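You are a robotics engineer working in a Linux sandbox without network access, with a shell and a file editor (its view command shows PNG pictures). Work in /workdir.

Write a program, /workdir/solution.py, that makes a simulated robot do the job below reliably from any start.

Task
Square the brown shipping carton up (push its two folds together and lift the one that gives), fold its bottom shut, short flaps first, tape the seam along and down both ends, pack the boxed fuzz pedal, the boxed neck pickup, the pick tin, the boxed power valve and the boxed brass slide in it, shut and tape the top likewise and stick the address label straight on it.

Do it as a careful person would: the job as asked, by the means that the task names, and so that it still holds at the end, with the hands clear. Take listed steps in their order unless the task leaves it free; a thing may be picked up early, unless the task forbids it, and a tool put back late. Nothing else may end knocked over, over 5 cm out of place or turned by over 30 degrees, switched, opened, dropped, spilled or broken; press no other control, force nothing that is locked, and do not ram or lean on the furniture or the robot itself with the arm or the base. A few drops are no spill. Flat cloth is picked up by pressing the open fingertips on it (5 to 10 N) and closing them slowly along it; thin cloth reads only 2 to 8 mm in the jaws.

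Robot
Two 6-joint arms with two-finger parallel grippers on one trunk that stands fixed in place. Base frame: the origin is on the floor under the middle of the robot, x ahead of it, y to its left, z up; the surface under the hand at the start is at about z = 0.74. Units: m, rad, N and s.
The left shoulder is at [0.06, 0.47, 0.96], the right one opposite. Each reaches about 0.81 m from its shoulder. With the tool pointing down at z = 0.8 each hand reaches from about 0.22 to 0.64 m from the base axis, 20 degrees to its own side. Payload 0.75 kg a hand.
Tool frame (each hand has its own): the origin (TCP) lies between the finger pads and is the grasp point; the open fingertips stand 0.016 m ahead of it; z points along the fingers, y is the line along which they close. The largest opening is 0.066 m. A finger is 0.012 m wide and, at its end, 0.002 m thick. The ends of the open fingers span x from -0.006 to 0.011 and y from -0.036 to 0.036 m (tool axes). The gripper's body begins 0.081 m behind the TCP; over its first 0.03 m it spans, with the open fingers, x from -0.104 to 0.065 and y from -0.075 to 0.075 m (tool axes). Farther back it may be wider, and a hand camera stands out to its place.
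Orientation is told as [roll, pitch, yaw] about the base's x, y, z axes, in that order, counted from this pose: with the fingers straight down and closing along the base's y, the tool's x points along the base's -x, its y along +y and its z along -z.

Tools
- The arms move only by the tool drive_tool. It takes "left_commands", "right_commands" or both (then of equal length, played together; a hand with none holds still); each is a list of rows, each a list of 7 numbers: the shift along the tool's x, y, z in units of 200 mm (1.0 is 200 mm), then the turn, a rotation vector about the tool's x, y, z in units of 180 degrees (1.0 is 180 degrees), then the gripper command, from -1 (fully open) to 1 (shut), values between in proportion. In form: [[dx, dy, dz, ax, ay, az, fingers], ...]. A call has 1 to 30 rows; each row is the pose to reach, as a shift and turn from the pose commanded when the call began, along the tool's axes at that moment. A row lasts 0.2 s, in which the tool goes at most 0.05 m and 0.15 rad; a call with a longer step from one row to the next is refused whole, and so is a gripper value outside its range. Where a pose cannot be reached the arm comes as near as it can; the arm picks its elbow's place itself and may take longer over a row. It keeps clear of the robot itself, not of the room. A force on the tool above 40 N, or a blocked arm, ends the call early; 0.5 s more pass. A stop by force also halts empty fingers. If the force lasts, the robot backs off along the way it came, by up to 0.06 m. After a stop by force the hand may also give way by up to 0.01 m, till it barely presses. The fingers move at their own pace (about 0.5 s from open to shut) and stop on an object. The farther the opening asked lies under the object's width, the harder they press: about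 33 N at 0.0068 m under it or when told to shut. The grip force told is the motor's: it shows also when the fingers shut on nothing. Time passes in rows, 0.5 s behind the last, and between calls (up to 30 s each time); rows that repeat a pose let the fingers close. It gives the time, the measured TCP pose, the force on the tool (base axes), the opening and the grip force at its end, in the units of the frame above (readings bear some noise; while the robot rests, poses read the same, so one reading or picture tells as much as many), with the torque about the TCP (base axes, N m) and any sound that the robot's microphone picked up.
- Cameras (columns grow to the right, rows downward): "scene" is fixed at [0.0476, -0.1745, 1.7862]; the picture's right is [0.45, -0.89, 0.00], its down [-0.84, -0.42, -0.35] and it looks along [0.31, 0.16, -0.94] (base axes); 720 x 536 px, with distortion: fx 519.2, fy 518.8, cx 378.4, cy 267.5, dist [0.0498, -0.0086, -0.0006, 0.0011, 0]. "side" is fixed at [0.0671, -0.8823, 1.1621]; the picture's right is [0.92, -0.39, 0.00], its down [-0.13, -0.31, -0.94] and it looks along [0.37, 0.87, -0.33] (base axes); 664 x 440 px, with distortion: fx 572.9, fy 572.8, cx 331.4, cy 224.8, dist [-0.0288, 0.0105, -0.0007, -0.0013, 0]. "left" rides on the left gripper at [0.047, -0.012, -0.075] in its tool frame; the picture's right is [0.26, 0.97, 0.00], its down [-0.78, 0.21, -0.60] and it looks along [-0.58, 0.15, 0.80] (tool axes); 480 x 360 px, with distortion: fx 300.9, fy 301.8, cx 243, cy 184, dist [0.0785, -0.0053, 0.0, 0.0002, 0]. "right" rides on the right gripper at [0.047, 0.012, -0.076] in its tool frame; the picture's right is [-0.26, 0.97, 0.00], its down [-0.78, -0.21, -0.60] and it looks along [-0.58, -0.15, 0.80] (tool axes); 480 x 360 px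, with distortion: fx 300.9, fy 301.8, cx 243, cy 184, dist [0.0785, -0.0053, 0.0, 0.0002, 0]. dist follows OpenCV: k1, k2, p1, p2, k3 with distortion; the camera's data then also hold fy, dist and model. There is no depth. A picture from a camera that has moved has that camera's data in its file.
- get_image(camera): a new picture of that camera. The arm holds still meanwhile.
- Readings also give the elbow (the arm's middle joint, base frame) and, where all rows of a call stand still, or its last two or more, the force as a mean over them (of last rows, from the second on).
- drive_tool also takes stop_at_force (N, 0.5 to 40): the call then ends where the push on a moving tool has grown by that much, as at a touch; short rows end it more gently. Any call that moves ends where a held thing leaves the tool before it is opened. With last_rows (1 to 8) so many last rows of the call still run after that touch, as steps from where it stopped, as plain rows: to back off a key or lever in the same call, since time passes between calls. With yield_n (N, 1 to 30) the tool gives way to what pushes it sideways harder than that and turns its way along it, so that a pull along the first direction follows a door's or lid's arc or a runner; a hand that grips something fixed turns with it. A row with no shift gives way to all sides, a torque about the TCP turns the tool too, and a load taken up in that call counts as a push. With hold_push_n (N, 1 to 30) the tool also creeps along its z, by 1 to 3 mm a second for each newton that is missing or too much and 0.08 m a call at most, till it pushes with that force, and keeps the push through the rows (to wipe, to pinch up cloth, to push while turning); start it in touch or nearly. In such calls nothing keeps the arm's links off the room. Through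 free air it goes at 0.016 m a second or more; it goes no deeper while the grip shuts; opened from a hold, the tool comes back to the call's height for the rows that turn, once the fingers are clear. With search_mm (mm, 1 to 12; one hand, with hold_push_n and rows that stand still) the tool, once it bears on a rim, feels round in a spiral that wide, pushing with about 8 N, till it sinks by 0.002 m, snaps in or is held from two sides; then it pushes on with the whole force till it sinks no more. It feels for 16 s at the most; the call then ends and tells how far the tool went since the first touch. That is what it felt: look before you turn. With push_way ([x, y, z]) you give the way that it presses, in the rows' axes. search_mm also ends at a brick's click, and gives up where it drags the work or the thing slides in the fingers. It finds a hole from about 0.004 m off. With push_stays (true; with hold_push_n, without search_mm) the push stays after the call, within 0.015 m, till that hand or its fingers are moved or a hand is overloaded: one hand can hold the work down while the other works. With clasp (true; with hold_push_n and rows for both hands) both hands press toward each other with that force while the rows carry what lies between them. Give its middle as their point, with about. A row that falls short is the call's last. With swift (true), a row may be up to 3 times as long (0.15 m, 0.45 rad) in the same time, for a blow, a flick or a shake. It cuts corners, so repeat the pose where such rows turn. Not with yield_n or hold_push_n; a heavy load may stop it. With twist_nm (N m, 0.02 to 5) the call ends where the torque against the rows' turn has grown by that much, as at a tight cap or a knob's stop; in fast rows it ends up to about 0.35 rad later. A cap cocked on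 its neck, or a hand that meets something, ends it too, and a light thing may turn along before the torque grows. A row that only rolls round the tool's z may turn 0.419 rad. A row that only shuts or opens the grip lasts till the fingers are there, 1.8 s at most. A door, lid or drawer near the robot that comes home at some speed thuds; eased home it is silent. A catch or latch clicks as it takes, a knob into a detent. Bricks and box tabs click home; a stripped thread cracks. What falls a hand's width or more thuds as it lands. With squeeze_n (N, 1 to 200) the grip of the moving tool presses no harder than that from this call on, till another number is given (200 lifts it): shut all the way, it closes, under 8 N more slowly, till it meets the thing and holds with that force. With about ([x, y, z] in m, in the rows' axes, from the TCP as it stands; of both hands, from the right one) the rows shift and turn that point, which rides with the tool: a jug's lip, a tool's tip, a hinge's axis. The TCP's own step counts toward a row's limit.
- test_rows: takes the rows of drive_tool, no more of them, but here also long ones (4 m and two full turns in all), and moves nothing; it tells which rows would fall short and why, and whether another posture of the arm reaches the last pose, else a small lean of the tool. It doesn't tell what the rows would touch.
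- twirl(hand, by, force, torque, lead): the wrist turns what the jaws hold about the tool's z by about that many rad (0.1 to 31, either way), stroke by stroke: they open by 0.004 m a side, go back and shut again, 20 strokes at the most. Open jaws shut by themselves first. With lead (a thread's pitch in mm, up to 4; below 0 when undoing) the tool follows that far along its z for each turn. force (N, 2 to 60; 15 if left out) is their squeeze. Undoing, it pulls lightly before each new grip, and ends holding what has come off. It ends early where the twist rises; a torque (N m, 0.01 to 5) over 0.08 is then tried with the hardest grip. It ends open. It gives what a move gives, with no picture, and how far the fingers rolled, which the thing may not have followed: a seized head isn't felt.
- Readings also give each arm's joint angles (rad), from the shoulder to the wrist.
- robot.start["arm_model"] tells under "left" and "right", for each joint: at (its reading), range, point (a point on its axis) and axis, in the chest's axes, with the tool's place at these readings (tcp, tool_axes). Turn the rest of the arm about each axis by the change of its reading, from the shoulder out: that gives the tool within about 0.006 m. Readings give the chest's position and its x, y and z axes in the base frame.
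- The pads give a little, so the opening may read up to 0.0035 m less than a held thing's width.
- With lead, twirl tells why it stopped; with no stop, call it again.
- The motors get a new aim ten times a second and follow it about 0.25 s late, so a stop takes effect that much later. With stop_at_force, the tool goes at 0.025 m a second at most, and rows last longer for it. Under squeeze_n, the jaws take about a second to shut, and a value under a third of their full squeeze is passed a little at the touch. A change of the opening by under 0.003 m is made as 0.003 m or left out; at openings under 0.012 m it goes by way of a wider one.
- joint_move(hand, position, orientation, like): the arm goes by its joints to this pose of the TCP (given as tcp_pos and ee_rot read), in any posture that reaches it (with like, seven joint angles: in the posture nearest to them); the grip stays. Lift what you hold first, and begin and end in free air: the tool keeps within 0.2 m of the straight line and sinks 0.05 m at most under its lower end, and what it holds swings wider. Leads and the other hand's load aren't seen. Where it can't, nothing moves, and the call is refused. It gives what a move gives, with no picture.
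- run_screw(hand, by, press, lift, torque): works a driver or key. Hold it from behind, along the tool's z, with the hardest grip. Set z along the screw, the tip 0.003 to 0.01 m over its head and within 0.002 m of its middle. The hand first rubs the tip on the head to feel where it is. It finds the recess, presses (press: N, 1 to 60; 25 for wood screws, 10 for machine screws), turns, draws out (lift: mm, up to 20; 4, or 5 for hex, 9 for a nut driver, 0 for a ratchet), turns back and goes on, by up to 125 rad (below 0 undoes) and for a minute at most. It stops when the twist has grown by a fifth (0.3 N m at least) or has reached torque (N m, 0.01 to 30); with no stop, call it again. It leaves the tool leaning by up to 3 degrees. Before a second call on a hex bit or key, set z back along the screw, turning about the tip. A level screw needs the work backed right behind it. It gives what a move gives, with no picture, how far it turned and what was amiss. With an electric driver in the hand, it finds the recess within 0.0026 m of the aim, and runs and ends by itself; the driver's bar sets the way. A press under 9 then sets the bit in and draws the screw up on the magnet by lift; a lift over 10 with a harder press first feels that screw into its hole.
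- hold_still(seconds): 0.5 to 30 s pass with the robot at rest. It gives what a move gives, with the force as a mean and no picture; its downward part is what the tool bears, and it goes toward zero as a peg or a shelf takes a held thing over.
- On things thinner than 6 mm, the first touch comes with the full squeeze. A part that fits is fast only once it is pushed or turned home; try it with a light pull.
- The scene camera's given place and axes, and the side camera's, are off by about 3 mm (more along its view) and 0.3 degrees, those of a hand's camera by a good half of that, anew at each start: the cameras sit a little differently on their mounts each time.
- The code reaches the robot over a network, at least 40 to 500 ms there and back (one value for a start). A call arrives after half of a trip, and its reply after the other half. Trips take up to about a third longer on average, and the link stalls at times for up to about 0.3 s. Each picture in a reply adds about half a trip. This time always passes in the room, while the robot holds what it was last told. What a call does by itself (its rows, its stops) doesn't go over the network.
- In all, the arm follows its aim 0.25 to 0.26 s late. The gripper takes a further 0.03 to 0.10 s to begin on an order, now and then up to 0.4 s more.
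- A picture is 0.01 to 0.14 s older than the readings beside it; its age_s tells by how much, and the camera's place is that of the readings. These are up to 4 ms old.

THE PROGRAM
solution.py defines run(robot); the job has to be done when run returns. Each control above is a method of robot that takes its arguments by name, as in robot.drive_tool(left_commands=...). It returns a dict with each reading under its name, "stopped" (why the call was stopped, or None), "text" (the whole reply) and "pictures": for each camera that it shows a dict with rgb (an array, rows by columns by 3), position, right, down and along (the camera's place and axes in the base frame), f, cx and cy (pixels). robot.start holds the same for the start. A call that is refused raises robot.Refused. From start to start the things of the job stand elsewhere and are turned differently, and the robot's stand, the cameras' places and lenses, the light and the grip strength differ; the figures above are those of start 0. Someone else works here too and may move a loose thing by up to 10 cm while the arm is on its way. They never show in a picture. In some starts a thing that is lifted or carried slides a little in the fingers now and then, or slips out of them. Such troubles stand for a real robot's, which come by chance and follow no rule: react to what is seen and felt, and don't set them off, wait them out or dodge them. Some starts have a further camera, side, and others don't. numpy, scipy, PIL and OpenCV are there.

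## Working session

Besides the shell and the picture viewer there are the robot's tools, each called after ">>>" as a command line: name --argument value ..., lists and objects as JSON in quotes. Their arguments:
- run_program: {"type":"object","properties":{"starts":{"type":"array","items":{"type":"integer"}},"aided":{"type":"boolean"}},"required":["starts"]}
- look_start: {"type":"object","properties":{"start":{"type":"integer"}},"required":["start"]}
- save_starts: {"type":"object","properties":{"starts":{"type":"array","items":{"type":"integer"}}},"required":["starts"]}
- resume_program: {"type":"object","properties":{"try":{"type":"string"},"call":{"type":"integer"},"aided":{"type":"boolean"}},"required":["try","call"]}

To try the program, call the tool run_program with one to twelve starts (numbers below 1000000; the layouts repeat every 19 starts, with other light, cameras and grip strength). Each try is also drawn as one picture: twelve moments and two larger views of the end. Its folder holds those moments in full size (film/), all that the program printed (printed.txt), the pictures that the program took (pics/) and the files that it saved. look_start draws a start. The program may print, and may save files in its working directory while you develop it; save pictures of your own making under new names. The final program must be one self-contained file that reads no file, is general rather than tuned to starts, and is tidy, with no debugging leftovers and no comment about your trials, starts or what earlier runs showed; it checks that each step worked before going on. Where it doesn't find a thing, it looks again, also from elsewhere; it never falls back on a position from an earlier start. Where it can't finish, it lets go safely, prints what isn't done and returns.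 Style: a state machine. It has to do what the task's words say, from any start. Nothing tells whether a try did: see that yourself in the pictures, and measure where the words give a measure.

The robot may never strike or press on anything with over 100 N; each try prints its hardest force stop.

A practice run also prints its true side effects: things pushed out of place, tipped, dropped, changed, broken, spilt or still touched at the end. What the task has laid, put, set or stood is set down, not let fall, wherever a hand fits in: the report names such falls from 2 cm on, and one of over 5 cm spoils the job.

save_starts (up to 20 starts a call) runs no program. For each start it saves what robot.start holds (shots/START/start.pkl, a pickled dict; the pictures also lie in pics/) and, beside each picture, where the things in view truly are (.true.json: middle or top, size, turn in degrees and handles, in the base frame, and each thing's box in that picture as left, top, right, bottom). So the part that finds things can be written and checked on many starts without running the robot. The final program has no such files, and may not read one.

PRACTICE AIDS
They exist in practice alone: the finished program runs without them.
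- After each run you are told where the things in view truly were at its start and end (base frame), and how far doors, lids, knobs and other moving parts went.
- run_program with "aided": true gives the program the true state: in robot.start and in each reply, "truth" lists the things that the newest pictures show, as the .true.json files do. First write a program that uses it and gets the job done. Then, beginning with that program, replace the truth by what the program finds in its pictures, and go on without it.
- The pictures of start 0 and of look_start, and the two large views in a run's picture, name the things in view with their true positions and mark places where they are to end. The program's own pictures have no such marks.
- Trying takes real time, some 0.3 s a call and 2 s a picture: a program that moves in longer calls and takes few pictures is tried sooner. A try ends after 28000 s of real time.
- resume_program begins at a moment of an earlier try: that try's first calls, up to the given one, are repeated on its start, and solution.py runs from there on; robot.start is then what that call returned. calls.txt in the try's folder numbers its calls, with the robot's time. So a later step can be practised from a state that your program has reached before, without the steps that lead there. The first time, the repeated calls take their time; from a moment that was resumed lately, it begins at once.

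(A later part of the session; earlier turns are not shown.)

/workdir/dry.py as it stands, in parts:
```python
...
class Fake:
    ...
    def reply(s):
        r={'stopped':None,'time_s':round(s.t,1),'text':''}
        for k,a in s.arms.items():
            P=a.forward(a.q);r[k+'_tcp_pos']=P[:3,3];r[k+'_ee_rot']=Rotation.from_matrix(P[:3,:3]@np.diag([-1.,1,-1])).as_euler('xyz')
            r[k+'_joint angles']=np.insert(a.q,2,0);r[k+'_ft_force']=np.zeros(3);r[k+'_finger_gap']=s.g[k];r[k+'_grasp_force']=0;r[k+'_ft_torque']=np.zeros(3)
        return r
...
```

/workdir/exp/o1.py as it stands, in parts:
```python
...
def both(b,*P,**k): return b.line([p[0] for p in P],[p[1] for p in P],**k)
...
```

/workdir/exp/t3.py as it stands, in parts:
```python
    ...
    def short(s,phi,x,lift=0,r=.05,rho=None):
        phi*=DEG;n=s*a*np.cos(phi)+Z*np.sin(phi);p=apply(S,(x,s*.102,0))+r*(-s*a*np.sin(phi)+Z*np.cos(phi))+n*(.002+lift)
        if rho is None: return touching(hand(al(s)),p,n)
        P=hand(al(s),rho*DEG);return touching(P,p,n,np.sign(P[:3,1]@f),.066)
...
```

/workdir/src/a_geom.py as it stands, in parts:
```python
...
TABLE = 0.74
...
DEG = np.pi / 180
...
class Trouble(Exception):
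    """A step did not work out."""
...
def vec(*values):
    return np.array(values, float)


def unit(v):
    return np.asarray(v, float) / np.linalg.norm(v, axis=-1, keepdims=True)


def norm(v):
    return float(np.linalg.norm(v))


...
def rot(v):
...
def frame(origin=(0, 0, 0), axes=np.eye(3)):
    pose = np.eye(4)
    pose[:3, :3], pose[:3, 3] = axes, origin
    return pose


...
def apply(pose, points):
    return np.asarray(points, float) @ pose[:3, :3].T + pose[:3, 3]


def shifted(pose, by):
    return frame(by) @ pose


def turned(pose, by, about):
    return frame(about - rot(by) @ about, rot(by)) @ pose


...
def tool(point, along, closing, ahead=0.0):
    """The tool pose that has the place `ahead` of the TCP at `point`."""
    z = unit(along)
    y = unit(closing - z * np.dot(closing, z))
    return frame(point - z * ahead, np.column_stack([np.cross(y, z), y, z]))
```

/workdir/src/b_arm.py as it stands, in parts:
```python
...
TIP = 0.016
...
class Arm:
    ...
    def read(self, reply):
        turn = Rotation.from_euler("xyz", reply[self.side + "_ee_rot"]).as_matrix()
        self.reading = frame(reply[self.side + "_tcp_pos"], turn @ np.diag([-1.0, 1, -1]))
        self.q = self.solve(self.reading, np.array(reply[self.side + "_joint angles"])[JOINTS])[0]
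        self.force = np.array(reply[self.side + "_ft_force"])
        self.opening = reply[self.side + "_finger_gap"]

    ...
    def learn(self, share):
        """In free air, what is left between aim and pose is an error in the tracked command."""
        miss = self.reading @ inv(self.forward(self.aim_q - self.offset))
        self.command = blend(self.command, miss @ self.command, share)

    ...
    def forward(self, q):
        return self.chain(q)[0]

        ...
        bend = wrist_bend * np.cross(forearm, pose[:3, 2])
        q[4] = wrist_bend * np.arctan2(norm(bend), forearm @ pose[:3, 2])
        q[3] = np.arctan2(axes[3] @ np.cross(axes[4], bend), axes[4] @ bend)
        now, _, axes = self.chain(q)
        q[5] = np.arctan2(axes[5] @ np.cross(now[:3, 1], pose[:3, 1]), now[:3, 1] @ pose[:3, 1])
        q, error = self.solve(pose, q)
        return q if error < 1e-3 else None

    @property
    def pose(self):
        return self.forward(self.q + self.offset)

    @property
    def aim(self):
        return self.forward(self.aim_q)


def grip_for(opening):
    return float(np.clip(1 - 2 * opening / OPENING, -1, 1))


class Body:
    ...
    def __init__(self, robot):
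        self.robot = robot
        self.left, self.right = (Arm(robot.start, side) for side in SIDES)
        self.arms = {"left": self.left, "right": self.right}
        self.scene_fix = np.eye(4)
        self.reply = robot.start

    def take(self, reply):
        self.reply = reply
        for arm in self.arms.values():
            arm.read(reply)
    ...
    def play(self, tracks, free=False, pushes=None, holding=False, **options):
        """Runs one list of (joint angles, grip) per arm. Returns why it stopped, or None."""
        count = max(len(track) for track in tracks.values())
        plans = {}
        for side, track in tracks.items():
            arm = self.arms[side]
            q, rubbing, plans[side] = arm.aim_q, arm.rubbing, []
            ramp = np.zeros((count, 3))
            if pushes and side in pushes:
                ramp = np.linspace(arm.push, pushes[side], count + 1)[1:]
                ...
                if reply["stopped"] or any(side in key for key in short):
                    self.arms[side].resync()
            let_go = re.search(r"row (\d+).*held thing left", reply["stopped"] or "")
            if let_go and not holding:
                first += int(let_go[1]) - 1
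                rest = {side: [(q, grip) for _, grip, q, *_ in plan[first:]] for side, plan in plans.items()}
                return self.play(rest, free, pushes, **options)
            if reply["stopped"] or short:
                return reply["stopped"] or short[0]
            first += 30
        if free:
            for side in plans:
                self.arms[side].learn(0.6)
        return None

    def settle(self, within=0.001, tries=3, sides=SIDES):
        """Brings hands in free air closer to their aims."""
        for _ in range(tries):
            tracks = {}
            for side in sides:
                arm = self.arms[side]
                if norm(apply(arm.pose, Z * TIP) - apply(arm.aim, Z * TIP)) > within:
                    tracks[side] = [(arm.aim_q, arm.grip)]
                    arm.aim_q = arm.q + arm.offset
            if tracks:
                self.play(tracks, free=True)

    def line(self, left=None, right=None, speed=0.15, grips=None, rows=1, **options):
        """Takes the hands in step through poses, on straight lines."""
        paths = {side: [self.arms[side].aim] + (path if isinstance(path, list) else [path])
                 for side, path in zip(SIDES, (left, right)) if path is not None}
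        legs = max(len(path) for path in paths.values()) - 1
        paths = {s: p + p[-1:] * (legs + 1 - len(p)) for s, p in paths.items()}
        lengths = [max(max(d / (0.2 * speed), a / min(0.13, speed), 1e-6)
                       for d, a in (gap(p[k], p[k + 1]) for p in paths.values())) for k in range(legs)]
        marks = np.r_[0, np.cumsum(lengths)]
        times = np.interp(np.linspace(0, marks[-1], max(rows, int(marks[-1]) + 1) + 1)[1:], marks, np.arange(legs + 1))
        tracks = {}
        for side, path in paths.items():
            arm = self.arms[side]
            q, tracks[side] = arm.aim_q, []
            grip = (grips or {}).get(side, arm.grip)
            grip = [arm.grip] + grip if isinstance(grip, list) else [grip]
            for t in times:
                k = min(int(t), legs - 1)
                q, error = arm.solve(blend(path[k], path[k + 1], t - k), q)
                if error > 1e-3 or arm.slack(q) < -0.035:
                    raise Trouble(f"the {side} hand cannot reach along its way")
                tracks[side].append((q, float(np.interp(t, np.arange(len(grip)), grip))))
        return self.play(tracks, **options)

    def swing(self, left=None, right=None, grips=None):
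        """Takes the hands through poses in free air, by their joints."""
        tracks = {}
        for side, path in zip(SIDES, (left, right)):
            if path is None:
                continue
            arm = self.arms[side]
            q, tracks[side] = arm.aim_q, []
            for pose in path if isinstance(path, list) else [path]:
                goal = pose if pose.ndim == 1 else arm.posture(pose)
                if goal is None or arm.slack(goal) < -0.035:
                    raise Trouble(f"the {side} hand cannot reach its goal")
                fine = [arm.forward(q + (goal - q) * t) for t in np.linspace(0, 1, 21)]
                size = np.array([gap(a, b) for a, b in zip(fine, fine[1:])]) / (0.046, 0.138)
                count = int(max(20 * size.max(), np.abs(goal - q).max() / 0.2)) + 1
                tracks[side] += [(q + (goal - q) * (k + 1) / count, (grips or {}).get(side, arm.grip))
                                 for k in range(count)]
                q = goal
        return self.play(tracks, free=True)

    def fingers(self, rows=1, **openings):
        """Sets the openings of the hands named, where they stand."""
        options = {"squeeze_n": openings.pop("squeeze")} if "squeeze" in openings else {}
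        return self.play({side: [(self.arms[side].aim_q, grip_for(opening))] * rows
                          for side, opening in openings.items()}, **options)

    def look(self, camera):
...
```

```bash
cd /workdir && mkdir -p old && cp -r src old/src_exp && python3 - <<'E'
import re
s=open('src/b_arm.py').read()
s=s.replace('''        self.reply = robot.start

    def take(self, reply):
        self.reply = reply
''','''        self.reply, self.sounds = robot.start, []

    def take(self, reply):
        self.reply = reply
        self.sounds += re.findall(r"[a-z]+", str(reply.get("heard", "")))
''')
s=s.replace('''"""Runs one list of (joint angles, grip) per arm. Returns why it stopped, or None."""''','''"""Runs one list of (joint angles, grip) per arm."""''')
s=s.replace('''                return reply["stopped"] or short[0]
''','''                raise Trouble(reply["stopped"] or short[0])
''')
s=s.replace('''                self.arms[side].learn(0.6)
        return None
''','''                self.arms[side].learn(0.6)
''')
s=s.replace("        return self.play(tracks, **options)","        self.play(tracks, **options)").replace("        return self.play(tracks, free=True)","        self.play(tracks, free=True)")
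s=s.replace('''    def fingers(self, rows=1, **openings):
        """Sets the openings of the hands named, where they stand."""
        options = {"squeeze_n": openings.pop("squeeze")} if "squeeze" in openings else {}
        return self.play({side: [(self.arms[side].aim_q, grip_for(opening))] * rows
                          for side, opening in openings.items()}, **options)
''','''    def both(self, *pairs, **options):
        """Takes the hands through pairs of poses."""
        self.line(*map(list, zip(*pairs)), **options)

    def fingers(self, arm, opening, rows=3, **options):
        """Sets the opening of a hand where it stands."""
        self.play({arm.side: [(arm.aim_q, grip_for(opening))] * rows}, **options)
''')
s=s.replace('''    def line(self, left=None, right=None, speed=0.15, grips=None, rows=1, **options):''','''    def line(self, left=None, right=None, speed=0.15, openings=None, rows=1, **options):''')
s=s.replace('''            grip = (grips or {}).get(side, arm.grip)
            grip = [arm.grip] + grip if isinstance(grip, list) else [grip]
''','''            grip = [arm.grip]
            if openings and side in openings:
                wanted = openings[side]
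                grip = grip + list(map(grip_for, wanted)) if isinstance(wanted, list) else [grip_for(wanted)]
''')
s=s.replace('''    def swing(self, left=None, right=None, grips=None):''','''    def swing(self, left=None, right=None, openings=None):''')
s=s.replace('''            q, tracks[side] = arm.aim_q, []
            for pose in path if''','''            q, tracks[side] = arm.aim_q, []
            grip = grip_for(openings[side]) if openings and side in openings else arm.grip
            for pose in path if''')
s=s.replace('''                tracks[side] += [(q + (goal - q) * (k + 1) / count, (grips or {}).get(side, arm.grip))
                                 for k in range(count)]''','''                tracks[side] += [(q + (goal - q) * (k + 1) / count, grip) for k in range(count)]''')
s=s.replace('''    @property
    def aim(self):
        return self.forward(self.aim_q)
''','''    @property
    def aim(self):
        return self.forward(self.aim_q)

    @property
    def tip(self):
        return apply(self.pose, Z * TIP)
''')
s=s.replace("if norm(apply(arm.pose, Z * TIP) - apply(arm.aim, Z * TIP)) > within:","if norm(arm.tip - apply(arm.aim, Z * TIP)) > within:")
open('src/b_arm.py','w').write(s)
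E
cat > src/e_things.py <<'E'


# ---------------------------------------------------------------- the things of the job
# A carton's frame has x across it (away from the robot), y along its seam (to the left) and z up.
# It lies on the bench under a flat or lying carton, and at the rim of a standing one.

LONG, WIDE, DEEP = 0.102, 0.072, 0.051      # half sizes, to the middle of the board
FLAP, BOARD = 0.07, 0.002
FLAT = 0.172                                # half length of the flat carton
RIMS = {"bottom": TABLE + BOARD + 2 * DEEP + FLAP, "top": TABLE + BOARD + 2 * DEEP}
GOODS = {"pickup": (0.092, 0.044, 0.030), "slide": (0.070, 0.030, 0.030), "pedal": (0.105, 0.054, 0.048),
         "valve": (0.088, 0.036, 0.036), "tin": (0.062, 0.046, 0.020)}
LABEL = (0.09, 0.06)
ROLLER, ROLLER_RADIUS = vec(0.1415, -0.049, 0), 0.012       # in the frame of the lying tape gun, x to its nose
E
cat > src/g_poses.py <<'E'


# ---------------------------------------------------------------- hand poses, in the frames of the things

def leaning(toward, lean, closing, point=(0, 0, 0)):
    """A hand with its fingertips at a point and its wrist leaning by some degrees toward a side."""
    return tool(np.array(point, float), -Z * np.cos(lean * DEG) - toward * np.sin(lean * DEG), closing, TIP)


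def touching(hand, normal):
    """Moves a hand off a face so far that the rim of its fingertips just touches."""
    return shifted(hand, normal * (np.abs(normal @ hand[:3, :3]) @ (0.006, 0.002, 0)))


def flap_point(hinge, outward, angle, radius, lift=0.0):
    """A point on the outer face of a flap that is folded in by some degrees, and the normal there."""
    cos, sin = np.cos(angle * DEG), np.sin(angle * DEG)
    normal = outward * cos + Z * sin
    return hinge + radius * (Z * cos - outward * sin) + normal * (BOARD + lift), normal


def at_fold(y, z, lean, opening=0.0):
    """A hand whose right fingertip is at a fold of the flat carton."""
    hand = leaning(Y, lean, Y, (0, y, z))
    return shifted(hand, hand[:3, 1] * opening / 2)


def on_short_flap(sign, angle, radius, lift=0.0):
    point, normal = flap_point(vec(0.008, sign * LONG, -0.004), sign * Y, angle, radius, lift)
    return touching(leaning(sign * Y, 30, Y, point), normal)


def inside_long_flap(sign, angle, lift=0.0):
    """The left (1) or right (-1) hand on the inner face of the near or far long flap."""
    point, normal = flap_point(-sign * WIDE * X, -sign * X, angle, 0.058, -2 * BOARD - lift)
    return touching(leaning(sign * Y, 33, -sign * X, point), -normal)


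def straddling(angle, height, back=0.0, aside=0.0):
    """The left hand astride the near long flap, with its inner finger on the short flap."""
    hand = touching(leaning(Y, 35, -X, (-WIDE, 0.068, height)), Z)
    return turned(hand, Y * angle * DEG, vec(-WIDE, 0, -BOARD)) @ frame((0, aside, -back))


def on_near_flap(angle, lift=0.0, y=-0.05):
    """The right hand forking the edge of the near long flap."""
    point = (-WIDE - BOARD + 0.068 * np.sin(angle * DEG), y, 0.058 * np.cos(angle * DEG) + BOARD + lift)
    return touching(leaning(-Y, 30, X, point), Z)


def on_far_flap(angle, lift=0.0, y=-0.04):
    """The right hand forking the edge of the far long flap."""
    point, _ = flap_point(vec(WIDE, y, 0), X, angle, 0.057)
    return touching(leaning(-Y, 35, X, point + (-0.014, 0, lift)), Z)


def at_corners(carton, back=0.0, lift=0.0):
    """Both hands, 0.04 m open, round two opposite upright edges of a standing carton."""
    hands = []
    for sign in (1, -1):
        out = sign * unit(carton[:3, 0] + carton[:3, 1])
        corner = apply(carton, (sign * (WIDE + BOARD), sign * (LONG + BOARD), lift - 0.022))
        hands.append(leaning(unit(out + sign * Y), 45, sign * np.cross(Z, out), corner + out * (back - 0.015)))
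    return hands


def prongs(point, roll, out=0.0, tilt=25):
    """Both hands with their open fingertips on the carton's ends."""
    hands = []
    for sign in (1, -1):
        hand = touching(leaning(sign * Y, 90 - tilt, sign * X, point + sign * Y * (LONG + BOARD + out)), sign * Y)
        hands.append(turned(hand, Y * roll * DEG, point))
    return hands


GUN_GRIP = leaning(-X, 5, -Y, (-0.034, -0.018, -0.024))


def taping(y, z, pitch, cant=0.0):
    """The right hand with the gun's roller in the plane of the seam and its nose pitched down."""
    nose = -Z * np.sin(pitch * DEG) - Y * np.cos(pitch * DEG)
    axes = rot(Y * cant * DEG) @ np.column_stack([nose, np.cross(-X, nose), -X])
    return frame(vec(0, y, z) - axes @ ROLLER, axes) @ GUN_GRIP
E
python3 - <<'E'
import numpy as np
exec(open('/workdir/src/a_geom.py').read());TIP=.016
exec(open('/workdir/src/e_things.py').read());exec(open('/workdir/src/g_poses.py').read())
np.set_printoptions(precision=3,suppress=True)
for h in prongs(vec(0,0,0),0): print(h)
print(GUN_GRIP,tool(vec(-.034,-.018,-.024),vec(np.sin(5*DEG),0,-np.cos(5*DEG)),-Y,TIP))
E
```

```text
[[ 0.     1.     0.     0.   ]
 [ 0.423  0.    -0.906  0.121]
 [-0.906  0.    -0.423  0.007]
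 [ 0.     0.     0.     1.   ]]
[[ 0.    -1.     0.     0.   ]
 [-0.423  0.     0.906 -0.121]
 [-0.906  0.    -0.423  0.007]
 [ 0.     0.     0.     1.   ]]
[[ 0.996 -0.     0.087 -0.035]
 [ 0.    -1.     0.    -0.018]
 [ 0.087  0.    -0.996 -0.008]
 [ 0.     0.     0.     1.   ]] [[ 0.996 -0.     0.087 -0.035]
 [ 0.    -1.     0.    -0.018]
 [ 0.087  0.    -0.996 -0.008]
 [ 0.     0.     0.     1.   ]]
```

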